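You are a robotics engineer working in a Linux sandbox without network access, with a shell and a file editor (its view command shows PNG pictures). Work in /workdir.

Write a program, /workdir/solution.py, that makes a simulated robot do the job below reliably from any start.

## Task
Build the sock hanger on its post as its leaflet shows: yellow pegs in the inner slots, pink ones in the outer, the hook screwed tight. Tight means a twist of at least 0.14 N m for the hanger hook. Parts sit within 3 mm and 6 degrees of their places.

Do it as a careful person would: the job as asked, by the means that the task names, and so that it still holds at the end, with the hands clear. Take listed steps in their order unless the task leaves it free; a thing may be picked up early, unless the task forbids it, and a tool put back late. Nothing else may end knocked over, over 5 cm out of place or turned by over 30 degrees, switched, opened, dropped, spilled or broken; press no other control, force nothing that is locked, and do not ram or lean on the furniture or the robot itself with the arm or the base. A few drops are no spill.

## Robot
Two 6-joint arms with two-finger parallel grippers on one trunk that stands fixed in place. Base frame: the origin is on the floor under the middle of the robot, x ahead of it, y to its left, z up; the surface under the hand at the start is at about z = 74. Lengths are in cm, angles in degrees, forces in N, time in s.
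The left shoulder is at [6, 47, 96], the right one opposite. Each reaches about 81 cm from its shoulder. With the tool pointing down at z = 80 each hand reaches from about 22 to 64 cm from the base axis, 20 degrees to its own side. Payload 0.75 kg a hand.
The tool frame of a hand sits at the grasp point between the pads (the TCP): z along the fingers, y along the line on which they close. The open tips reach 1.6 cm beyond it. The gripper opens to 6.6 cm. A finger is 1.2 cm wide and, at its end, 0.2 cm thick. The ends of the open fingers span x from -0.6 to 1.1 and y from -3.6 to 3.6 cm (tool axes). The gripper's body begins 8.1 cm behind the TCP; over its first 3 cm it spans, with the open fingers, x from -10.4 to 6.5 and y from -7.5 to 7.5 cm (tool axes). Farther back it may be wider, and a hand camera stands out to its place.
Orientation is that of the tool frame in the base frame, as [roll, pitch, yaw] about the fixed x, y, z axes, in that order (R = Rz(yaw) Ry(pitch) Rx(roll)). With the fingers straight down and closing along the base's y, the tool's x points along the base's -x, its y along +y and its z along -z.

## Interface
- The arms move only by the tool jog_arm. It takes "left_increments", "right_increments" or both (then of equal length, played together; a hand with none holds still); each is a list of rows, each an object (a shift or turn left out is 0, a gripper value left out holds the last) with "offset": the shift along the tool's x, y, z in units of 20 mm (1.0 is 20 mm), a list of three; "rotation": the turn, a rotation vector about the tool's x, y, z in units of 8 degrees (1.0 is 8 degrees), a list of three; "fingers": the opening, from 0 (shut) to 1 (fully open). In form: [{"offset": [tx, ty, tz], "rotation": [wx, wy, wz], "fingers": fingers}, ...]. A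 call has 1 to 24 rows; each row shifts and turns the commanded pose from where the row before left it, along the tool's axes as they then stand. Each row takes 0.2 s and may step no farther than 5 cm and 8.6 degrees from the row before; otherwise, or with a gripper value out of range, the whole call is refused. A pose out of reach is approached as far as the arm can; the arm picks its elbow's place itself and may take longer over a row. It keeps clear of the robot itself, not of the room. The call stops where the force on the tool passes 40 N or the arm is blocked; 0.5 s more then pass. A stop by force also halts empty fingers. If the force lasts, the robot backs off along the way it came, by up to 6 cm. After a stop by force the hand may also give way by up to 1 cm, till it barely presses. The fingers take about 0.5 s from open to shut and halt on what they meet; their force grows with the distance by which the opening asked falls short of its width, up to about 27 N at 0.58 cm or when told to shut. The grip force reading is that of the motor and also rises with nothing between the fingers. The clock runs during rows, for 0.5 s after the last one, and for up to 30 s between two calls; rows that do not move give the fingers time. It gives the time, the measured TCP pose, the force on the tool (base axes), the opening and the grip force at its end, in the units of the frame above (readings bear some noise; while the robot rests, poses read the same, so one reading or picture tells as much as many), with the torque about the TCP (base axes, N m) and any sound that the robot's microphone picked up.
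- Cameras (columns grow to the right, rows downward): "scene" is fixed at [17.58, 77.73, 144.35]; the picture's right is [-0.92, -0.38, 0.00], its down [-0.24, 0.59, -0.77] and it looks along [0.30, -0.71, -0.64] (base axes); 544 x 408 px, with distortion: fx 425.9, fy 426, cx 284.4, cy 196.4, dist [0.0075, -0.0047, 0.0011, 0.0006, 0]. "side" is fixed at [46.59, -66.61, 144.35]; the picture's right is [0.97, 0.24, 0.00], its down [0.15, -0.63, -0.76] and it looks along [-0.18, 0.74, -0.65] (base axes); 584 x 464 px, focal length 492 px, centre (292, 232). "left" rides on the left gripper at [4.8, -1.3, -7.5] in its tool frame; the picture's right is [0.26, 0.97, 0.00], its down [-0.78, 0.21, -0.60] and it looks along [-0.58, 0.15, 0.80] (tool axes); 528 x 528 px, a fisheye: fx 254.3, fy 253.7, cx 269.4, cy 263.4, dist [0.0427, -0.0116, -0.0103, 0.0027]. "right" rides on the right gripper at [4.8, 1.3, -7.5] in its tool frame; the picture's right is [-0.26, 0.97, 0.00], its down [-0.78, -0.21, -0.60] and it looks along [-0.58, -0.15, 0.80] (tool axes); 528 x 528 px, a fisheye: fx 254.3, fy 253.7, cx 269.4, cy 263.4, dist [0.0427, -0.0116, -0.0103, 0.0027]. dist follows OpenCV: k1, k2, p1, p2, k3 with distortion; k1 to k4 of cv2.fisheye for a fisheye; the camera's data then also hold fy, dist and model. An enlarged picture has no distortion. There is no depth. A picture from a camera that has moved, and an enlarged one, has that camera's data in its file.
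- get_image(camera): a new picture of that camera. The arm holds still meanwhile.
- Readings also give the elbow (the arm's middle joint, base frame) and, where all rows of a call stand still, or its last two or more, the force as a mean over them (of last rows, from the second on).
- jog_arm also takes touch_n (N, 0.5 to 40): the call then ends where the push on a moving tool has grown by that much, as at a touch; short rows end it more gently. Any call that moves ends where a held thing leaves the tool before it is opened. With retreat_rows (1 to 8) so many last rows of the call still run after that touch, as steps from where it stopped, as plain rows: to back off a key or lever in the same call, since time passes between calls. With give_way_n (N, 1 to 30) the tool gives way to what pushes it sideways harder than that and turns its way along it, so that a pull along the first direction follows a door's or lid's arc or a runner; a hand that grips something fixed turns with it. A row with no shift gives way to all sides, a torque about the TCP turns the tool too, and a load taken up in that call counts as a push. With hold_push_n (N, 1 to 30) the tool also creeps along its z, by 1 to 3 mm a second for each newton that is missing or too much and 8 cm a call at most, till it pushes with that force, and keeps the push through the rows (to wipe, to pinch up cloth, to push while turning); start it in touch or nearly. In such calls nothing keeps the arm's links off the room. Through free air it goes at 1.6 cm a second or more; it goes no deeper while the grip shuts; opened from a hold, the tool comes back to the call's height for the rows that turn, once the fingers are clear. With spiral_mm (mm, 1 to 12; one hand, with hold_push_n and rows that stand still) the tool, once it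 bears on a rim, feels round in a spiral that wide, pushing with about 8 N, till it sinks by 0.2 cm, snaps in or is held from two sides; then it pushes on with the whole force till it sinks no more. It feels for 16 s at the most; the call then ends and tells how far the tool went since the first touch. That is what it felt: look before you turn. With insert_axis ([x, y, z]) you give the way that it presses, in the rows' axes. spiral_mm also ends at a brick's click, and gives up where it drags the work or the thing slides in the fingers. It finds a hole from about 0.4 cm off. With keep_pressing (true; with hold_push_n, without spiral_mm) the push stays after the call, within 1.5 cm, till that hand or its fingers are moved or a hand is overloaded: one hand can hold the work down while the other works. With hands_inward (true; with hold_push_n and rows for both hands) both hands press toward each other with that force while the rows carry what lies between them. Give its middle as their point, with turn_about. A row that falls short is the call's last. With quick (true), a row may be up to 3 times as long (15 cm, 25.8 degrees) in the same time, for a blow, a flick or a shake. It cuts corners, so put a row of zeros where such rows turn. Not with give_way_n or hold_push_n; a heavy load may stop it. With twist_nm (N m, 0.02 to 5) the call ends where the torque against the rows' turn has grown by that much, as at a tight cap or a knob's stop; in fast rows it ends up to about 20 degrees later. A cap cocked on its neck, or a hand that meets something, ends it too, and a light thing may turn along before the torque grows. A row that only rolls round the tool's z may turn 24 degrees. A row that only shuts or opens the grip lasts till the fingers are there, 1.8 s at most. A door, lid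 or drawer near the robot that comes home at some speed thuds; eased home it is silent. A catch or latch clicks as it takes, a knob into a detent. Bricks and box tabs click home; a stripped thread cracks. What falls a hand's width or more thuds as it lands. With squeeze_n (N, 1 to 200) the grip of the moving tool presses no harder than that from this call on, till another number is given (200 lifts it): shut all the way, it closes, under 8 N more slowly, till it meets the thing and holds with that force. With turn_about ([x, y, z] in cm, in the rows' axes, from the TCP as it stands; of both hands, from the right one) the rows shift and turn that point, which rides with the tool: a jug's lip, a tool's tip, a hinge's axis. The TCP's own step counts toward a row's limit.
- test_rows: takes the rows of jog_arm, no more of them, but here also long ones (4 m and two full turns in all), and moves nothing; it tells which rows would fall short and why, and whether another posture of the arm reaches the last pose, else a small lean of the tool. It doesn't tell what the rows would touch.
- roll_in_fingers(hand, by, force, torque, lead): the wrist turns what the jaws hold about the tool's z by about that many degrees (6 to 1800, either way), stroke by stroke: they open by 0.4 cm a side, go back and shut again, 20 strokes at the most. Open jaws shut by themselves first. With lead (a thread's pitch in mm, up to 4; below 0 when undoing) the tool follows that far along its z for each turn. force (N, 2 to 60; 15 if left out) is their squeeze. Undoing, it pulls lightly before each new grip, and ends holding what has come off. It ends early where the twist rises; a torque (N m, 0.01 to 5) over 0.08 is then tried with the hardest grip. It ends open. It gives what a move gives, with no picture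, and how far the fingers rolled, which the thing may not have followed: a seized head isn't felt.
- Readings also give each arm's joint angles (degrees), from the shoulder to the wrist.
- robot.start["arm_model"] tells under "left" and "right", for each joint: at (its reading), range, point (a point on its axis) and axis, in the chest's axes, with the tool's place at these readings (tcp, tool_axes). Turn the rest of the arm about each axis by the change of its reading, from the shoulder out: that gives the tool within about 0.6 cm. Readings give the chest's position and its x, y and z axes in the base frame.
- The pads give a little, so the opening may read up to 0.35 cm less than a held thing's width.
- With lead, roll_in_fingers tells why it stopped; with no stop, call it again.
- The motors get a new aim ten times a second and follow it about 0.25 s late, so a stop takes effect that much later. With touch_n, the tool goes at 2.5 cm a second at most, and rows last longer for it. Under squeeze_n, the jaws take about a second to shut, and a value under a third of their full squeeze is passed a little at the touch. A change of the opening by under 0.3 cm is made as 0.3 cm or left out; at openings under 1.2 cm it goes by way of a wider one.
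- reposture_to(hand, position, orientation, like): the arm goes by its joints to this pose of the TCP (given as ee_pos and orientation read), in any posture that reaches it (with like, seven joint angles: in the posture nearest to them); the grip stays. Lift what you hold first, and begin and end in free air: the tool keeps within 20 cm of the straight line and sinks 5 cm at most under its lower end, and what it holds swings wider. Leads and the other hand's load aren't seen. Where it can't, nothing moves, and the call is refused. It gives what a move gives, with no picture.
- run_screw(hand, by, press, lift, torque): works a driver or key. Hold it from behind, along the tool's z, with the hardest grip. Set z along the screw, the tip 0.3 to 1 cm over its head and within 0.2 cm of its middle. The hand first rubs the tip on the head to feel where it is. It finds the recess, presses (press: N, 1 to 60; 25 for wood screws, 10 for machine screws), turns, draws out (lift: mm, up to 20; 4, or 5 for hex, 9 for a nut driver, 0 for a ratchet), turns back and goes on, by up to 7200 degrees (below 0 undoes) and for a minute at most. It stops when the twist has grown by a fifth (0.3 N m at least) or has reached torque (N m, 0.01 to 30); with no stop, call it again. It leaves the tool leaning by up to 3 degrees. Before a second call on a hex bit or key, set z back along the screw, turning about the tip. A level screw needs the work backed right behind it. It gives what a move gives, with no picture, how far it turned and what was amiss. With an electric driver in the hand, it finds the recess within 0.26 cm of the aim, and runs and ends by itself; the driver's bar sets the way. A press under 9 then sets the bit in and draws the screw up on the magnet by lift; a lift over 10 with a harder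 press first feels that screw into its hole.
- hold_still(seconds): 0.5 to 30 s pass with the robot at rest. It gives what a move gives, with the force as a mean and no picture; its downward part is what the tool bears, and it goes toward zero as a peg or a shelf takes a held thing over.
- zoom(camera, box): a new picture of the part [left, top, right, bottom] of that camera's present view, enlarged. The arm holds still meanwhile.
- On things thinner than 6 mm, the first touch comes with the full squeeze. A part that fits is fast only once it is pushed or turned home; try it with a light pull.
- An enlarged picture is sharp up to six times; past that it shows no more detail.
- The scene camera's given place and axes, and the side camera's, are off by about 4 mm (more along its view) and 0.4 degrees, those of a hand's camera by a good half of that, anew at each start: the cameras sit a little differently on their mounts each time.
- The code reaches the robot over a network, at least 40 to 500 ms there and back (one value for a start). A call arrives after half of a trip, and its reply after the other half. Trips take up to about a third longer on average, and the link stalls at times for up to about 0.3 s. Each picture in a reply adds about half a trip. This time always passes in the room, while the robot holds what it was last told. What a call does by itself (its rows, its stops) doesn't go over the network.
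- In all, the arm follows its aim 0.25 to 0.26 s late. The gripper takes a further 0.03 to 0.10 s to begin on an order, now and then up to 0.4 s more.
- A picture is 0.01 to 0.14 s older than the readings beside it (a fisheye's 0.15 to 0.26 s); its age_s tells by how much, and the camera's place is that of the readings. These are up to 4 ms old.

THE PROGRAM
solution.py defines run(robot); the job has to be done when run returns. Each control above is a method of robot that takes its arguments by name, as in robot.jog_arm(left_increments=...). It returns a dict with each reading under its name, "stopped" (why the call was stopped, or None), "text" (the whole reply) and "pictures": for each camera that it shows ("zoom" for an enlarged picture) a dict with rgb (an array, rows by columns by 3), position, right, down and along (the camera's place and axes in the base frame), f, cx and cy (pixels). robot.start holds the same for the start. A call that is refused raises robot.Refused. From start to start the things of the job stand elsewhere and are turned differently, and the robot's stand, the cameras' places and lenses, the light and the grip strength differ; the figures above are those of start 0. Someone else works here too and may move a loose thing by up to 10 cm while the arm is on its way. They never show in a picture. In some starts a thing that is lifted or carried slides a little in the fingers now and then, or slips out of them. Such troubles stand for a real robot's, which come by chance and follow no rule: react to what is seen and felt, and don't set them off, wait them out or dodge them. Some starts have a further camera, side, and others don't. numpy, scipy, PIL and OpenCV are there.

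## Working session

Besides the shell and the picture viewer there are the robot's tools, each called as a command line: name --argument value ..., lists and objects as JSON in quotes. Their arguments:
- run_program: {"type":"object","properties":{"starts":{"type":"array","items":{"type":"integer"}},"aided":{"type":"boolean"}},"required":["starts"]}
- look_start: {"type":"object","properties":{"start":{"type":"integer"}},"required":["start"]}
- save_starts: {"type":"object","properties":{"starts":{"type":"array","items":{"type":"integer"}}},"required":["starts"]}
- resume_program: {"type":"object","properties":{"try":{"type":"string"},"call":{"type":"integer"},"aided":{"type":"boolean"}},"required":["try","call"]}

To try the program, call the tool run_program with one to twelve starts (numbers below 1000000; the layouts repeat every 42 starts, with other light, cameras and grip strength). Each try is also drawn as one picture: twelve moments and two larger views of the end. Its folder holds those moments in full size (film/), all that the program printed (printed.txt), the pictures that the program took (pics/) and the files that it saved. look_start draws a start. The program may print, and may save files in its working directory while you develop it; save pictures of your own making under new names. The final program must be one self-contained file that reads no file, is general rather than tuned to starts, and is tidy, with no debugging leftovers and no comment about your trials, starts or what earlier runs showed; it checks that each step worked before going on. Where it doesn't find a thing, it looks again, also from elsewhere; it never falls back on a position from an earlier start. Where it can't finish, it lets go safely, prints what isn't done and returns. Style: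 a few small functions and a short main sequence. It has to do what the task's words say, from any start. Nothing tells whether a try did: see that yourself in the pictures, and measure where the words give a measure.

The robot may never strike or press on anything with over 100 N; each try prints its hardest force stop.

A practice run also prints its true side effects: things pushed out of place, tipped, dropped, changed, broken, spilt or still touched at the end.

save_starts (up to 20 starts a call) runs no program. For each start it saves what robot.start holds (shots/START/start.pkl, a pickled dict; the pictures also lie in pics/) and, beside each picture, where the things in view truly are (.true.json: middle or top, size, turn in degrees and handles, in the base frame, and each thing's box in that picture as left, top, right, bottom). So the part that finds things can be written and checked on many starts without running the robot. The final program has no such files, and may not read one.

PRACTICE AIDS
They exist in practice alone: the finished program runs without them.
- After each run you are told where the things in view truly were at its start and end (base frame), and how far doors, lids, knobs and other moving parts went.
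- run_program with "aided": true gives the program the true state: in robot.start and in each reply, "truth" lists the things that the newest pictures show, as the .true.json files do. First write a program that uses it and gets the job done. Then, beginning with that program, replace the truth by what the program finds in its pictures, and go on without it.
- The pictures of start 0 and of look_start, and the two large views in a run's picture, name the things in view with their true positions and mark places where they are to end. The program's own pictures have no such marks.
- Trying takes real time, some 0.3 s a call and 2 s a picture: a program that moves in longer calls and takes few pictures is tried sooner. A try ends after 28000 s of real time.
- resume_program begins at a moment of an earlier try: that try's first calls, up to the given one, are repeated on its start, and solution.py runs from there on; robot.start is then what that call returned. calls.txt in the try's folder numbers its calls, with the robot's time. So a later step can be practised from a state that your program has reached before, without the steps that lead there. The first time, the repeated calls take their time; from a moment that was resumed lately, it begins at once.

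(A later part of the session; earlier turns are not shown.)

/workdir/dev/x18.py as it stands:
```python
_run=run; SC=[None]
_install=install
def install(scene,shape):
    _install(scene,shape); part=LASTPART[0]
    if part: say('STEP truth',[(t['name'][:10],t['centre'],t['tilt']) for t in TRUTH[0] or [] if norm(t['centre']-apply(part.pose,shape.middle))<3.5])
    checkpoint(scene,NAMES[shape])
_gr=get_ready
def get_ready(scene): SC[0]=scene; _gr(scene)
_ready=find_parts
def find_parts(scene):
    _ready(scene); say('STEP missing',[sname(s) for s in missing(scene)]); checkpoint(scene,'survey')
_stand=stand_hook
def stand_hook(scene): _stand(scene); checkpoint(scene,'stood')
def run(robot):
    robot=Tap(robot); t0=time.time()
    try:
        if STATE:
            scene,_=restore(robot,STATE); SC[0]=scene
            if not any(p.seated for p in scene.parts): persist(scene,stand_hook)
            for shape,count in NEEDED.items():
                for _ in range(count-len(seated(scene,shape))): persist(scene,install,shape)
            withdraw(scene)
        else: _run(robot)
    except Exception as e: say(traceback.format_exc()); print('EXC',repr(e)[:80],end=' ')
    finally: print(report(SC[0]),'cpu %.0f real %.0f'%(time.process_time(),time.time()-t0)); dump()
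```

```bash
cd /workdir; cat src/78_fit* src/80_plan*
```

```text
# ---------------------------------------------------------------- fitting a held part into its hole


class Mate:
    """How a part goes in: how deep, how deep the hand takes it, how far it dips and tilts to find the hole,
    and the corners that may lead, each with the way to its walls."""

    def __init__(self, depth, carry, dip, tilt, entries):
        self.depth, self.carry, self.dip, self.tilt, self.entries = depth, carry, dip, np.array([*tilt, 0]), entries


HUB_PLAY = 2.4  # degrees that the hub can turn on its post, either way
MATES = {ARM: Mate(2.0, 2.0, 1.0, (13, 9), [([2.1, 0, -2] + way * [0.8, 0.5, 0], way) for way in box((-1, 1), (-1, 1), [0])]),
         HOOK: Mate(1.4, 0.9, 0.6, (-14, -14), [(0.45 * way, -way) for way in (X, -X, Y, -Y)]),
         **dict.fromkeys(PEGS.values(), Mate(5.8, 2.4, 0.8, (13, 0), [(0.5 * way - 5.8 * Z, way) for way in (Y, -Y)]))}


def check_grip(scene, hand):
    """See how the held part sits in the fingers. Gives whether it was made out."""
    view = hand.look(around(hand.held, 1))
    pose = locate(scene, hand, view, hand.held, 1.5)
    if pose is not None:
        hand.grasp.pose, hand.grasp.seen = inv(pose) @ view.pose @ inv(hand.mount), True
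        hand.update(hand.reply)
    return pose is not None


class Fitting:
    """A part's way to its seat on a target. Its lowest corner leads; toward points to the walls that it is drawn to."""

    def __init__(self, scene, hand, target, seat, cost, mate, entry):
        self.scene, self.hand, self.target, self.seat, self.goal = scene, hand, target, seat, target.pose @ seat
        self.mate, (self.corner, self.toward), self.cost = mate, entry, cost + scene.random.uniform(0, 0.2)
        self.level = None  # the goal's height before the part touched it
        home = self.pose(0, 0, -mate.carry)
        self.stations = [(home, 0.3, True, 0.2), (self.pose(1, 0, -0.5), 0, False, 0.5),
                         (self.pose(1, 0, 2), 1.5, False, 1.0), (home, BACK, True, 0.5)]

    def pose(self, lean, aside, height):
        """The part's pose with the corner so far past its walls and so high over the rim."""
        tilt = turn(lean * np.cross(Z, self.toward) * self.mate.tilt)
        return self.goal @ shift(self.corner + aside * self.toward + (self.mate.depth + height) * Z) @ tilt @ shift(-self.corner)

    def tool(self, lean, aside, height):
        return self.pose(lean, aside, height) @ self.hand.grasp.pose

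    def waiting(self):
        return self.tool(1, 0, 2) @ shift(-1.5 * Z)

    def see_target(self):
        view = self.hand.look(around(self.target, 1))
        pose = locate(self.scene, self.hand, view, self.target, 1.0)
        if pose is not None:
            self.goal = pose @ self.seat
            self.scene.shift_seated(self.target, pose)
        return pose is not None

    def look(self):
        """Gives how far the corner is past its walls, its height over the rim, and how far that is pressed down."""
        check_grip(self.scene, self.hand)
        self.see_target()
        off = apply(inv(self.goal) @ self.hand.held.pose, self.corner) - self.corner
        sunk = max(0, (self.level or 0) - self.goal[2, 3])
        self.goal = shift(sunk * Z) @ self.goal
        return (off * self.toward)[self.toward != 0], off[2] - self.mate.depth, sunk

    def enter(self):
        """Dip the corner into the hole, draw it to the walls and set the part upright. Gives whether it is in."""
        hand, dip, self.level = self.hand, self.mate.dip, None
        for _ in range(4):
            hand.line_to(self.tool(1, -0.35, 0.7), 0.7)
            hand.settle(0.15, 1)
            if abs(self.look()[0] + 0.35).max() < 0.22:
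                break
        self.level = self.goal[2, 3]
        hand.line_to(self.tool(1, -0.35, -dip), 0.3, still=0)
        aside = np.full(3, 0.2)
        for _ in range(3):
            hand.line_to(self.tool(1, aside, -dip), 0.2)
            past, height, sunk = self.look()
            if past.max() > 0.2 and height > -0.15:
                return False
            if sunk < 0.2 and height < -0.45 or past.min() > (-0.13 if sunk < 0.2 else 0):
                break
            aside[self.toward != 0] = np.where(past < -0.13, aside[self.toward != 0] + 0.25, 0.25)
        hand.line_to(self.tool(0, 0.08, -dip - 0.7), 0.12)
        return self.look()[1] < -0.5

    def push(self):
        """Take the part in as far as the hand has to. Gives whether it is in."""
        carry, whole = self.mate.carry, self.mate.carry == self.mate.depth
        for beyond in (0.6, 1.2, 1.8) if whole else (0, 0.4, 0.8):
            self.hand.line_to(self.tool(0, 0, -carry - beyond), 0.4)
            height = self.look()[1]
            if not (0.2 if whole else 0.6) - carry < height < -0.4 * carry:
                break
        return height < -0.5 * carry

    def straighten(self):
        """A peg may have turned its arm in the socket: swing the arm to both ends of the hub's play, then to the middle."""
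        hand = self.hand
        for aim in (-HUB_PLAY, HUB_PLAY, 0):
            for _ in range(4):
                seen = self.see_target()
                off = aim - rotvec(inv(self.target.pose @ self.seat) @ self.goal)[2]
                if not seen or off * np.sign(aim or off) < 0.6:
                    break
                hub = self.scene.hub.pose
                hand.line_to(hub @ turn(np.clip(off, -5, 5) * Z) @ inv(hub) @ hand.pose_at(hand.target), 0.3)

    def inspect(self, part):
        """How high the part that was let go stands over its seat; None if it isn't to be seen there."""
        scene, hand = self.scene, self.hand
        others = itertools.islice(viewpoints(scene, hand, apply(self.goal, self.corner * [1, 1, 0]), 20), 0, 40, 20)
        for joints in itertools.chain([None], others):
            if joints is not None:
                scene.travel(hand, joints)
            self.see_target()
            view = hand.look(around(part, 1.5))
            screen(scene, hand, view, part)
            goal = inv(view.pose) @ self.goal
            found = best(fit(view, part.shape, goal @ shift(height * Z), ((0.2, 0.2, 0.5), 3), span)
                         for height in np.arange(0, self.mate.depth - 0.5, 0.3) for span in (8, 16, 24))
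            if found.match > GOOD:
                return (apply(inv(goal) @ found.pose, self.corner) - self.corner)[2]
# ---------------------------------------------------------------- choosing grasps and hands

SPARES = (1.6, 0), (0.9, 2)  # how much wider than a part the fingers come to it, with the risk of that
BACK = 5.0  # and from how far
SKEWS = (22, 1.2), (-22, 1.2), (42, 2.4), (-42, 2.4)  # turns of the fingers across a part, with the width that they add
APART = 0.7  # the least room between the two grippers
HANDOVER = 3.0  # the cost of passing a part to the other hand
MEETINGS = (shift(box((-11, -3), range(-20, 21, 10), (8, 14, 20)))[:, None]
            @ turn(Rotation.random(500, random_state=0).as_rotvec(degrees=True))).reshape(-1, 4, 4)


class Grasp:
    """The tool's pose in a part's frame and the opening to come with.

    risk: how poorly it holds; awkward: how ill it suits fitting the part; slack: how far the part may shift."""
    seen = False

    def __init__(self, pose, lean, width, opening, risk, awkward, slack):
        self.pose, self.lean, self.width, self.opening = pose, lean, width, opening
        self.risk, self.awkward, self.slack = risk, awkward, slack

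    def bodies(self, back=0.0):
        return gripper(self.pose @ shift(-back * Z), self.opening)

    def keeps_off(self, other):
        """Whether this grasp can be made and undone while the other holds."""
        holding = gripper(other.pose, other.width)
        return clearance(gripper(self.pose, self.width) + self.bodies() + self.bodies(2.5), holding, APART) >= APART


def pinches(step, middle, closing, up, half, width, risk, awkward=NEVER, slack=IN_FINGERS):
    """Grasps about a middle, coming down against up; deep ones, and ones whose tips stay within half below it."""
    for lean, side, (spare, tight) in itertools.product(np.arange(-90, 91, step), (1, -1), SPARES):
        sin, cos = np.sin(np.radians(lean)), np.cos(np.radians(lean))
        along = sin * np.cross(up, closing) - cos * up
        deep = 0.9 - 0.5 * abs(sin)
        shallow = max((half - 0.2 - 0.5 * abs(sin)) / max(cos, 0.01), -0.1)
        for depth in [deep, shallow] if shallow < deep - 0.2 else [min(deep, shallow)]:
            pose = frame(middle + depth * along, side * closing, along) @ shift(-TIP)
            yield Grasp(pose, lean, width, width + spare, risk + tight + deep - depth, awkward + (lean / 60) ** 2, slack)


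def arm_faces():
    """Across the bar, on its flats, on the tenon; and, for arms that lie far off, rolled or turned askew."""
    for side in (1, -1):
        for x, awkward in ((2.6, 0), (3.4, 1)):
            yield x * X + 0.5 * Z, Y, side * Z, 0.5, 2.2, 0, awkward if side > 0 else NEVER
        for x, risk in ((5.4, 0), (10.5, 0), (13.2, 0.3), (14.3, 1)):
            yield x * X + 0.5 * Z, Y, side * Z, 0.5, 2.2, risk
            yield x * X + 0.5 * Z, Z, side * Y, 1.1, 1.0, risk
        yield 2.1 * X - 1.2 * Z, X, unit(side * Y - Z), 0.8, 1.6, 1.5
        for x, (skew, half, width) in itertools.product((2.1, 4, 10.5, 14.3), ((22, 0.9, 2.3), (45, 0.9, 2.3), (68, 0.5, 1.4))):
            for skewed in turn(skew * np.array([X, -X])):
                yield x * X + 0.5 * Z, apply(skewed, Y), apply(skewed, side * Z), half, width, 7, NEVER, ASKEW
        for x, (skew, extra) in itertools.product((3.4, 13.2), SKEWS):
            for closing, up, half, width in ((Y, side * Z, 0.5, 2.2), (Z, side * Y, 1.1, 1.0)):
                yield x * X + 0.5 * Z, apply(turn(skew * up), closing), up, half, width + extra, 6 + extra, NEVER, ASKEW


def hook_faces():
    """On the ring, the nut, the stem and the disc's rim."""
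    yield 9.7 * Z, Y, Z, 1.2, 0.76, 0, 0
    for out in ring(1, 0, 12):
        yield 2.2 * out + 0.3 * Z, Z, out, 1.1, 0.6, 0.5
        if out[1] >= 0 > -out[0] - 0.9:
            yield 1.7 * Z, out, Z, 1.0, 2.7, 0, 0.5
            yield 4.0 * Z, out, Z, 1.1, 0.76, 1.5, NEVER, ASKEW


def peg_faces():
    """On the head and on the body; and askew, for pegs that lie under the hanger."""
    for closing, up, head, body in ((Y, X, 1.4, 1.0), (X, Y, 2.2, 1.5)):
        yield 0.6 * Z, closing, Z, 0.45, head, 0, 0
        yield -2.35 * Z, closing, Z, 0.7, body, 0, 1
        yield -4.3 * Z, closing, Z, 0.7, body, 0.2
        for side, z, (skew, extra) in itertools.product((up, -up), (-1.7, -4.0), SKEWS):
            yield z * Z, apply(turn(skew * up), closing), side, 1.4 - body / 2, body + extra, 6 + extra, NEVER, ASKEW


@functools.cache
def grasps(shape):
    found = [grasp for face in {ARM: arm_faces, HOOK: hook_faces}.get(shape, peg_faces)()
             for grasp in pinches(7.5 if shape in PEGS.values() and len(face) < 8 else 15, *face)
             if clearance(grasp.bodies() + grasp.bodies(2.5), [(shape, np.eye(4))], 0.15) >= 0.15]
    for grasp in found:
        slant = angle(apply(grasp.pose, CAMERA) - shape.low[2] * Z, Z)
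        grasp.awkward += 3 * soft(slant, 60, 85) + (shape is not ARM) * 4 * soft(slant, 18, 5)
    return found


class Lifting:
    """A part's way from where it lies. stations: (its pose, how far back the tool is, fingers open, least room)."""
    cost = 0

    def __init__(self, part):
        self.height = 7.5 if part.shape in PEGS.values() and part.pose[2, 2] > 0.9 else 4.0
        self.stations = [(part.pose, 0.3, False, 0.2), (part.pose, 0.3, True, 0.2), (part.pose, 1.5, True, 0.35),
                         (part.pose, BACK, True, 0.5)]
        self.stations += [(shift(height * Z) @ part.pose, 0, False, 0.35) for height in np.arange(self.height, 1, -2)]


def easiest(scene, hand, part, choice, ways):
    """(cost, way) for each grasp of a choice that can go one of the ways; far worse ones than the best are left out."""
    tools = np.array([grasp.pose @ shift(-0.5 * Z * (grasp is hand.grasp)) for grasp in choice])
    joints = hand.joints_for(np.array([[pose @ tools @ shift(-back * Z) for pose, back, *_ in way.stations] for way in ways]))
    swing = np.ptp(joints, axis=1).max(-1)
    costs = strain(joints).max(1) + np.where(swing > 170, NEVER, 5 * soft(swing, 50, 150)) + [[way.cost] for way in ways]
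    costs += [grasp.risk if isinstance(ways[0], Lifting) else grasp.awkward for grasp in choice]
    things, found, limit = scene.things([part]), {}, NEVER
    for k, n in zip(*np.unravel_index(np.argsort(costs, None), costs.shape)):
        cost, grasp = costs[k, n], choice[n]
        if cost >= limit:
            break
        for posture, (*_, wide, least) in zip(joints[k, :, n], ways[k].stations):
            if cost < NEVER and grasp not in found:
                room = clearance(hand.bodies(posture, grasp.opening if wide else grasp.width), things, 2 * least + 0.2)
                cost += NEVER if room < least else soft(room, 2 * least + 0.2, least)
        if cost < NEVER and grasp not in found:
            found[grasp], limit = (cost, ways[k]), min(limit, cost + 2 * HANDOVER)
    return found


def meeting(scene, part, given, taken):
    """The giver's joint angles where a part can pass from one (hand, grasp) to another; None if there are none."""
    (giver, first), (taker, second) = given, taken
    if not (first.keeps_off(second) and second.keeps_off(first)):
        return None
    poses = scene.board @ MEETINGS @ shift(-part.shape.middle)
    for hand, grasp in (given, taken):
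        poses = poses[strain(hand.joints_for(poses @ grasp.pose)) < 0.35]
    if not len(poses):
        return None
    joints = np.array([[hand.joints_for(poses @ grasp.pose @ shift(-back * Z)) for back in (0, BACK)]
                       for hand, grasp in (given, taken)])
    costs = (strain(joints).sum((0, 1)) + np.ptp(joints, axis=1).max((0, 2)) / 40 + poses[:, 2, 3] / 20
             + (abs(joints[..., 3]) / 200 + abs(joints[..., 5]) / 400).sum((0, 1)) / 2)
    things = scene.things([part])
    for k in np.argsort(costs)[:40]:
        (gives, gone), (takes, coming) = [[hand.bodies(posture, grasp.opening) for posture in postures]
                                          for (hand, grasp), postures in zip((given, taken), joints[:, :, k])]
        if (costs[k] < NEVER and clearance(gives[3:], takes[3:], 3) >= 3
                and clearance([(part.shape, poses[k])] + gives + gone + takes + coming, things, 3) >= 3):
            return joints[0, 0, k]


def plan(scene, parts, places):
    """The cheapest chain of (hand, grasp) that takes one of these parts to one of the places: (part, chain, fitting).

    Near arms come first, since seated ones would cover them."""
    shape, starts, ends = parts[0].shape, [], {}
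    for hand in scene.hands:
        choice = grasps(shape) + [hand.grasp] * (hand.held in parts)
        ways = [Fitting(scene, hand, *place, MATES[shape], entry) for place in places for entry in MATES[shape].entries]
        fitted = easiest(scene, hand, parts[0], [grasp for grasp in choice if grasp.awkward < NEVER], ways)
        ends.update({(hand, grasp): end for grasp, end in fitted.items()})
        for part in parts:
            far = (shape is ARM) * norm(apply(part.pose, shape.middle) - scene.hub.pose[:3, 3])
            picks = {hand.grasp: (0, None)} if hand.held is part else {}
            if not any(holder.held for holder in scene.hands):
                suited = [grasp for grasp in choice if grasp.slack is not ASKEW or not stands(shape, part.pose)]
                picks = easiest(scene, hand, part, suited, [Lifting(part)])
            starts += [(cost + far, part, [(hand, grasp)]) for grasp, (cost, _) in picks.items()]
    relays = [(hand, grasp) for hand in scene.hands for grasp in grasps(shape) if grasp.risk < 0.5 and grasp.lean % 45 == 0]
    holds = [*ends, *(relays[k] for k in scene.random.permutation(len(relays))[:200])]
    least = {hand: min((cost for cost, way in ends.values() if way.hand is hand), default=NEVER) for hand in scene.hands}
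    queue, reached, order = [], set(), itertools.count()

    def offer(cost, part, chain):
        hand = chain[-1][0]
        passing = HANDOVER + min(least[scene.other(hand)], HANDOVER + least[hand])
        for rest, way in ((passing, None), ends.get(chain[-1], (NEVER, None))):
            if rest < NEVER:
                heapq.heappush(queue, (cost + rest, next(order), cost, part, chain, way))

    for start in starts:
        offer(*start)
    while queue:
        *_, cost, part, chain, way = heapq.heappop(queue)
        if (way or chain[-1] not in reached) and (len(chain) == 1 or meeting(scene, part, *chain[-2:]) is not None):
            if way:
                return part, chain, way
            reached.add(chain[-1])
            for hand, grasp in holds:
                if hand is not chain[-1][0] and (hand, grasp) not in reached and grasp is not hand.grasp:
                    offer(cost + HANDOVER + grasp.risk, part, chain + [(hand, grasp)])
```

```bash
cd /workdir; cat src/85_sk* src/90_job*
```

```text
# ---------------------------------------------------------------- taking, passing, placing and screwing

EMPTY = 0.35  # fingers that shut closer than this hold nothing
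FORK = 3.0  # the opening with which the fingers turn the hook by its ring
TIGHT = 0.4  # N m as the wrist reads it, which leaves room for its friction
FREE_SPOTS = box(range(-11, 13, 4), range(-36, 37, 4), [BOARD_TOP])  # to put a part down, in the board's frame


def sight(scene, hand, part, reach, least):
    """Look at a part that is about to be taken. Gives whether it was made out."""
    giver, view, expected = scene.other(hand), hand.look(around(part, reach)), part.pose
    pose = locate(scene, hand, view, part, reach, least)
    if pose is None:
        return False
    part.pose = pose
    if part.shape is ARM and upside_down(view, pose):
        part.pose = pose @ FLIP
        if giver.held:
            giver.grasp.pose, giver.grasp.awkward = FLIP @ giver.grasp.pose, NEVER
    if gap(part.pose, expected)[1] > 20 or norm(apply(part.pose - expected, part.shape.middle)) > 2:
        raise Trouble(f'the {NAMES[part.shape]} lies otherwise than was thought')
    return True


def take(scene, hand, part, grasp):
    """Shut the fingers on a part that lies somewhere or is in the other hand."""
    grasp.risk += 1.5
    hand.set_fingers(grasp.opening)
    scene.travel(hand, hand.joints_for(part.pose @ grasp.pose @ shift(-BACK * Z)))
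    if not sight(scene, hand, part, 1.5, GOOD if scene.other(hand).held else SURE):
        scene.forget(part)
        raise Trouble(f"the {NAMES[part.shape]} isn't where it was")
    for back in (1.5, 0):
        if clearance(gripper(part.pose @ grasp.pose, grasp.opening)[1:], scene.things([part]), 0.1) <= 0:
            raise Trouble(f'there is no room to take the {NAMES[part.shape]} this way')
        hand.line_to(part.pose @ grasp.pose @ shift(-back * Z))
        hand.settle(0.2)
        if hand.miss() > 0.9:
            hand.line_to(hand.pose @ shift(-BACK * Z))
            raise Trouble(f'the {hand.name} hand meets something')
        if back:
            sight(scene, hand, part, 0.6, GOOD)
    hand.set_fingers(0)
    hand.held, hand.grasp = part, copy.copy(grasp)
    if hand.opening < EMPTY or grasp.slack is not ASKEW and abs(hand.opening + 0.1 - grasp.width) > 0.55:
        release(hand)
        scene.forget(part)
        raise Trouble(f'the fingers missed the {NAMES[part.shape]}')
    if hand.opening > grasp.width - 0.05:
        hand.grasp.slack = ASKEW
    grasp.risk, part.play = grasp.risk - 1.5, Part.play


def release(hand):
    hand.follow([hand.joints], still=0)
    hand.set_fingers(hand.grasp.opening)
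    hand.held = None
    with contextlib.suppress(Trouble):
        hand.line_to(hand.pose @ shift(-BACK * Z))


def pick_up(scene, part, hand, grasp):
    scene.park(scene.other(hand))
    height = Lifting(part).height
    take(scene, hand, part, grasp)
    hand.line_to(shift(height * Z) @ hand.pose_at(hand.target))
    check_grip(scene, hand)


def hand_over(scene, part, given, taken):
    (giver, _), (taker, grasp) = given, taken
    scene.park(taker)
    scene.travel(giver, meeting(scene, part, given, taken))
    check_grip(scene, giver)
    take(scene, taker, part, grasp)
    release(giver)
    scene.park(giver)
    taker.update(giver.reply)
    check_grip(scene, taker)


def resting_tool(scene, hand, turned):
    """The tool's pose, turned like this but for its heading, with the held part on a free spot; None if there is none."""
    part = hand.held
    corners = np.vstack([apply(turned @ inv(hand.grasp.pose), part.shape.extent), apply(turned, ball(TIP, 1.0))])
    spots = apply(scene.board, FREE_SPOTS[norm(FREE_SPOTS[:, :2], axis=1) > 20])
    tools = (shift(spots)[:, None] @ turn(np.arange(0, 360, 20)[:, None] * Z)
             @ shift(-np.r_[corners[:, :2].mean(0), corners[:, 2].min()]) @ turned).reshape(-1, 4, 4)
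    costs = sum(strain(hand.joints_for(shift(height * Z) @ tools @ shift(-back * Z))) for height, back in ((3, 0), (0, BACK)))
    costs += norm(tools[:, :2, 3] - hand.pose[:2, 3], axis=1) / 20
    things = scene.things()
    return next((tools[k] for k in np.argsort(costs) if costs[k] < NEVER
                 and scene.room(hand, hand.joints_for(tools[k]), 3, things[1:]) >= 3
                 and clearance(gripper(tools[k], hand.grasp.opening) + gripper(tools[k] @ shift(-BACK * Z), hand.grasp.opening),
                               things, 0.5) >= 0.5), None)


def put_down(scene, hand):
    """Set the held part on a free spot of the board; the hook on its disc, if that can be."""
    part = hand.held
    turns = [hand.grasp.pose] * (part.shape is HOOK) + [turn(tilt * Y) for tilt in (180, 150)]
    tool = next((tool for turned in turns if (tool := resting_tool(scene, hand, turned)) is not None), None)
    if tool is None:
        raise Trouble(f'there is no room to put the {NAMES[part.shape]} down')
    scene.park(scene.other(hand))
    scene.travel(hand, hand.joints_for(shift(3 * Z) @ tool))
    hand.line_to(shift(-0.5 * Z) @ tool, 0.5, touch_n=25)
    release(hand)
    scene.forget(part)


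def insert(scene, fitting):
    hand, part, target = fitting.hand, fitting.hand.held, fitting.target
    scene.park(scene.other(hand))
    scene.travel(hand, hand.joints_for(fitting.waiting()))
    check_grip(scene, hand)
    if not hand.grasp.seen:
        raise Trouble(f"the {NAMES[part.shape]} isn't made out in the fingers")
    fitting.see_target()
    if not any(fitting.enter() and fitting.push() for _ in range(3)):
        hand.grasp.awkward += 2
        hand.line_to(fitting.waiting())
        raise Trouble(f"the {NAMES[part.shape]} doesn't go in")
    if part.shape is PEGS['pink']:
        fitting.straighten()
    release(hand)
    part.pose, part.seated, part.play = target.pose @ fitting.seat, True, 2.5
    height = fitting.inspect(part)
    if height is None:
        scene.forget(part)
        raise Trouble(f"the {NAMES[part.shape]} didn't stay in its place")
    if height > 1.0:
        part.pose, part.seated = part.pose @ shift(height * Z), False
        raise Trouble(f'the {NAMES[part.shape]} stands too high')


def fork(hand, hook, tilt, roll, back=0.0):
    """The tool's poses astride the hook's ring, leaning away from the shoulder."""
    middle = apply(hook.pose, RING * Z)
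    outward = middle - hand.shoulder
    return (shift(middle) @ turn(np.degrees(np.arctan2(outward[1], outward[0])) * Z) @ turn((180 - tilt) * Y)
            @ turn(np.multiply.outer(roll, Z)) @ shift((1.1 - back) * Z - TIP))


def stroke(scene, hand, hook, tilt):
    """Turn the hook by up to half a turn, with the fingers as a fork. Gives whether it is tight."""
    def roll_to(roll, limit):
        rolls = np.linspace(hand.target[5], roll, 2 + int(abs(roll - hand.target[5]) / 8))[1:]
        return hand.follow(hand.joints_for(fork(hand, hook, tilt, rolls)), twist_nm=limit)

    view = hand.look(around(hook, 1))
    for yaw in (0, 30, -30, 60, -60, 90, -90, 120, -120, 150, -150, 180):
        guess, hook.pose = hook.pose, hook.pose @ turn(yaw * Z)
        pose = locate(scene, hand, view, hook, 1.0, SURE)
        hook.pose = guess if pose is None else frame(pose[:3, 3], pose[:3, 1], Z)
        if pose is not None:
            break
    else:
        raise Trouble("the hook isn't to be seen on the hub")
    across = inv(fork(hand, hook, tilt, 0))[:3, :3] @ hook.pose[:3, 1]
    first = (np.degrees(np.arctan2(-across[0], across[1])) + 165) % 180 - 165
    hand.follow([hand.joints_for(fork(hand, hook, tilt, first, 5.5))])
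    hand.settle(0.15)
    hand.line_to(fork(hand, hook, tilt, first))
    hand.set_fingers(FORK)
    tight = False
    if roll_to(min(first + 225, 145), 0.15):
        for roll in hand.joints[5] + np.arange(3, 25, 3):
            roll_to(roll, 1.0)
            if tight := -hand.pose[:3, 2] @ hand.reply[hand.name + '_moment'] > TIGHT:
                break
    last = hand.joints[5] - 35
    for _ in range(4):
        if not roll_to(last, 1.0):
            break
    hand.set_fingers(FORK + 1.5)
    hand.line_to(fork(hand, hook, tilt, last, 5.5))
    hook.pose = hook.pose @ turn((first - last) * Z)
    return tight


def screw(scene, hook):
    def cost(choice):
        return strain(choice[0].joints_for(fork(choice[0], hook, choice[1], 0))) + choice[1] / 12

    hand, tilt = min(itertools.product(scene.hands, range(0, 45, 2)), key=cost)
    scene.park(scene.other(hand))
    hand.set_fingers(FORK + 1.5)
    scene.travel(hand, hand.joints_for(fork(hand, hook, tilt, 0, 5.5)))
    hook.play = np.array([2.0, 2.0, 20.0])
    if not any(stroke(scene, hand, hook, tilt) for _ in range(16)):
        raise Trouble("the hook doesn't get tight")
# ---------------------------------------------------------------- the job

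TRIES = 8


def seated(scene, shape):
    return [part for part in scene.parts if part.shape is shape and part.seated]


def free_places(scene, shape):
    """(target, seat, cost) of the places for a kind of part; far ones are to be filled first."""
    if shape is HOOK:
        return [(scene.hub, shift(ARM_TOP * Z) @ turn(yaw * Z), 0) for yaw in range(0, 360, 20)]
    if shape is ARM:
        places = [(scene.hub, turn(yaw * Z), 2.5 * (yaw > 90)) for yaw in range(0, 360, 90)]
    else:
        places = [(arm, shift([SLOTS[shape.colour], 0, ARM_TOP]) @ turn(yaw * Z), 4 * (gap(arm.pose, scene.hub.pose)[1] > 45))
                  for arm in seated(scene, ARM) for yaw in (0, 180)]
    return [(target, seat, cost) for target, seat, cost in places
            if all(norm(apply(target.pose @ seat - part.pose, shape.middle)) > 3 for part in seated(scene, shape))]


def choose(scene, shape, places):
    """The part to go on with, its chain of holds and its fitting."""
    loose = [part for part in scene.parts if part.shape is shape and not part.seated]
    parts = [hand.held for hand in scene.hands if hand.held] or loose
    if found := parts and plan(scene, parts, places):
        return found
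    for hand in scene.hands:
        if hand.held:
            put_down(scene, hand)
    for part in parts:
        scene.forget(part)
    raise Trouble(f'no {NAMES[shape]} can be brought to its place')


def recover(scene):
    """Note what the fingers have lost, put down what can't be made out in them, and look for all that is missing."""
    reply = scene.hands[0].robot.hold_still(seconds=0.5)
    for hand in scene.hands:
        hand.update(reply)
        if hand.held and hand.opening < EMPTY:
            part, hand.held = hand.held, None
            scene.forget(part)
    for hand in scene.hands:
        if hand.held:
            scene.park(scene.other(hand))
            scene.park(hand)
            if not check_grip(scene, hand):
                put_down(scene, hand)
    if not any(hand.held for hand in scene.hands):
        survey(scene)


def persist(scene, step, *args):
    """Do a step; after a trouble, take stock and begin it afresh."""
    for attempt in range(TRIES):
        try:
            if attempt and scene.parts:
                recover(scene)
            return step(scene, *args)
        except Trouble:
            if attempt == TRIES - 1:
                raise


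def bring(scene, shape, places):
    """Take a part of this kind through its chain of holds. Gives the fitting that it is then ready for."""
    for _ in range(7):
        part, chain, fitting = choose(scene, shape, places)
        if chain[0][0].held is not part:
            pick_up(scene, part, *chain[0])
        elif len(chain) > 1:
            hand_over(scene, part, *chain[:2])
        else:
            return fitting
    raise Trouble(f'the {NAMES[shape]} only goes from hand to hand')


def stand_hook(scene):
    """A hook that lies would roll away when the board is jogged."""
    if any(part.shape is HOOK and not stands(HOOK, part.pose) for part in scene.parts):
        spot = turn(45 * Z) @ shift([-11, -24, BOARD_TOP])
        put_down(scene, bring(scene, HOOK, [(scene.hub, spot @ turn(yaw * Z), 0) for yaw in range(0, 360, 20)]).hand)
        survey(scene)


def install(scene, shape):
    """Put one more part of a kind in its place; the hook is also screwed tight."""
    if len(seated(scene, shape)) < NEEDED[shape]:
        insert(scene, bring(scene, shape, free_places(scene, shape)))
    if shape is HOOK:
        screw(scene, *seated(scene, HOOK))


def get_ready(scene):
    for hand in scene.hands[::-1]:
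        scene.park(hand)
    find_hub(scene)
    calibrate(scene)


def find_parts(scene):
    scene.hints = list(apply(scene.board, np.array([[0, 25, BOARD_TOP], [-2, -27, BOARD_TOP]])))
    for _ in range(2):
        survey(scene)


def withdraw(scene):
    """Put down what is still held and take the hands clear."""
    for hand in scene.hands:
        with contextlib.suppress(Trouble):
            if hand.held:
                put_down(scene, hand)
        with contextlib.suppress(Trouble):
            scene.park(hand)


def run(robot):
    scene = Scene(robot)
    to_do = [shape for shape, count in NEEDED.items() for _ in range(count)]
    try:
        for step in (get_ready, find_parts, stand_hook):
            persist(scene, step)
        while to_do:
            persist(scene, install, to_do[0])
            to_do.pop(0)
    except (Trouble, robot.Refused) as trouble:
        print(f'Stopped because {trouble}. Not done:', ', '.join(NAMES[shape] for shape in to_do))
    withdraw(scene)
```

```bash
cd /workdir; cat hooks.py; cat build.py; cat x18.py 2>/dev/null || ls; cat dev/ed.py; cat dev/y3.py; cat dev/y6.py; cat dev/v6.py
```

```text
import glob,sys,base64
args=sys.argv[1:]; state=[a for a in args if a.endswith('.pkl')]; args=[a for a in args if a not in state]
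src='\n\n'.join(open(f).read() for f in sorted(glob.glob('src/*.py')))
extra=''.join('\n\n'+open('dev/'+f+'.py').read() for f in args)
if state: extra+='\nimport base64\nSTATE=pickle.loads(base64.b64decode(%r))\n'%base64.b64encode(open(state[0],'rb').read())
open('solution.py','w').write(src+extra); compile(src+extra,'solution.py','exec')
a.png
b.png
build.py
dev
mont.py
old
pics
runs
shots
solution.py
src
start0
summ.py
def sub(f,a,b,n=1):
    f='/workdir/src/'+[x for x in __import__('os').listdir('/workdir/src') if x.startswith(f)][0] if f[0].isdigit() else f
    s=open(f).read(); assert s.count(a)>=1,(f,a); open(f,'w').write(s.replace(a,b) if n==0 else s.replace(a,b,n))
exec(open('dev/off.py').read())
sc=offline('runs/038_start38/state_192.pkl'); L,R=sc.hands
part=min((p for p in sc.parts if p.shape is ARM and not p.seated),key=lambda p:norm(apply(p.pose,ARM.middle)-[56.3,-14.4,76.6]))
D=views('runs/038_start38'); d=D[79]; part.pose=d['pose']@d['fits'][0][1]; T=d['pose']@inv(d['mount'])
R.joints=R.target=R.joints_for(T); R.pose=T; R.opening=2.07
R.held=part; R.grasp=Grasp(inv(part.pose)@T,0,2.2,3.8,0,NEVER,IN_FINGERS)
print(R.joints,strain(R.joints),sc.room(R,R.joints,5))
for s,p in sc.things(): 
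    c=clearance([(ARM,part.pose)],[(s,p)],5),clearance(R.bodies(),[(s,p)],5)
    if min(c)<5: print(sname(s) if isinstance(s,Shape) else [k for k,v in globals().items() if v is s][0],p[:3,3],c)
n=0;a=b=0
for k in range(300):
    pose = shift(sc.random.normal(4 * Z, 2.5)) @ R.pose @ shift(-sc.random.uniform(0, 4) * Z)
    st=like(R.joints_for(pose),R.joints); a+=strain(st)<NEVER; b+=strain(st)<NEVER and sc.room(R,st,1.2)>=1.2
print('strain ok',a,'room ok',b,'steps',sum(sc.step_from(R,R.joints) is not None for _ in range(300)))
# accepted far fits outside fitting, and rejected targets in free air
exec(open('dev/env.py').read())
import re
SH={'HUB':HUB,'ARM':ARM,'HOOK':HOOK,"PEGS['yellow']":PEGS['yellow'],"PEGS['pink']":PEGS['pink']}
TN={'HUB':'hub','ARM':'hanger arm','HOOK':'hook',"PEGS['yellow']":'yellow peg',"PEGS['pink']":'pink peg'}
cases=[]; rej=[]
for run in sorted(glob.glob('runs/03[458]_*')):
    D=pickle.load(open(run+'/views.pkl','rb')); L=open(run+'/log.txt').read().split('\n'); vid=None; n=0
    for k,l in enumerate(L):
        if m:=re.search(r'LOOK (\d+)',l): vid=int(m[1])
        if m:=re.search(r'locate (\S+) n (\d+) m (\S+) s (\S+)',l):
            d=D[vid]; s,p,mm,sh,g=d['fits'][-1]
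            if s=='HOOK' and len(d['fits'])>1: continue
            j=inv(g)@p; far=(norm(apply(j,SH[s].middle)-SH[s].middle),norm(rotvec(j)))
            if int(m[2])>15 and 'REJ' not in l and (far[0]>1.2 or far[1]>8):
                T=d['pose']@p; c=apply(T,SH[s].middle); t=min((t for t in d['truth'] if TN[s] in t['name']),key=lambda t:norm(c-t['centre']),default=None)
                nxt=next((x.split('STEP')[1][:12] for x in L[k:] if 'STEP' in x),'')
                if t: print(run[5:],vid,s[:9],'m %.2f'%mm,'jump %.1f %.0f'%far,'err %.1f'%norm(c-t['centre']),'dtilt %.0f'%(angle(T[:3,2],Z)-t['tilt']),'w',d['opening'],nxt); cases.append((run,vid,{k:d[k] for k in d if k!='truth'},t))
pickle.dump(cases,open('/tmp/y6.pkl','wb'))
# plan the pegs for every hub position
exec(open('dev/v1.py').read())
say=lambda *a:None
for hub,ss in sorted(HUBS.items())[int(sys.argv[1])::2]:
    sc=synthetic(ss[0],np.random.uniform(0,360),np.random.uniform(-3,3)); row=[]; t0=time.time()
    for shape in [PEGS['yellow']]*4+[PEGS['pink']]*4:
        loose=[p for p in sc.parts if p.shape is shape and not p.seated]; r=plan(sc,loose,free_places(sc,shape))
        if not r: row.append('NONE'); continue
        part,chain,f=r; part.pose,part.seated=f.goal,True
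        row.append('%d:'%sc.parts.index(f.target)+''.join(h.name[0]+('H' if apply(g.pose,TIP)[2]>-1 else 'B')+('n' if g.opening-g.width<1 else '') for h,g in chain)+'/%.1f'%(easiest(sc,f.hand,part,[chain[-1][1]],[f])[chain[-1][1]][0]-f.cost))
    print(hub,' '.join(row),'%.0fs'%(time.time()-t0),flush=True)cat: hooks.py: No such file or directory
```

```bash
cd /workdir; ls dev; ls runs | tail -30; ls /tmp/*.pkl; df -h . | tail -1
```

```text
base0.py
base1.py
common.py
ed.py
endcheck.py
env.py
ev.py
hk.py
hooks.py
hubobs.pkl
hubpath.py
lg.sh
lib.py
off.py
q.sh
seg.sh
shapes0.py
show.py
st.py
t1.py
t10.py
t2.py
t3.py
t4.py
t5.py
t6.py
t7.py
t8.py
t9.py
u1.py
u10.py
u11.py
u12.py
u13.py
u14.py
u15.py
u16.py
u17.py
u18.py
u19.py
u2.py
u20.py
u21.py
u3.py
u4.py
u5.py
u6.py
u7.py
u8.py
u9.py
v1.py
v2.py
v3.py
v4.py
v5.py
v6.py
v7.py
viz.py
w1.py
w2.py
w3.py
w4.py
w5.py
w6.py
w7.py
w8.py
w9.py
x1.py
x10.py
x11.py
x12.py
x13.py
x14.py
x15.py
x16.py
x17.py
x18.py
x19.py
x2.py
x20.py
x3.py
x4.py
x5.py
x6.py
x7.py
x8.py
x9.py
y1.py
y2.py
y3.py
y4.py
y5.py
y6.py
yaws.py
033_start4
033_start6
033_start7
033_start9
034_start0
034_start10
034_start17
034_start2
034_start21
034_start24
034_start26
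034_start40
034_start5
034_start8
035_start12
035_start47
035_start59
035_start63
036_start12
037_start1
038_start105
038_start13
038_start14
038_start15
038_start16
038_start18
038_start22
038_start35
038_start38
038_start42
/tmp/R.pkl
/tmp/y1.pkl
/tmp/y4.pkl
/tmp/y6.pkl
/dev/vda        252G  9.4G   72G  12% /
```

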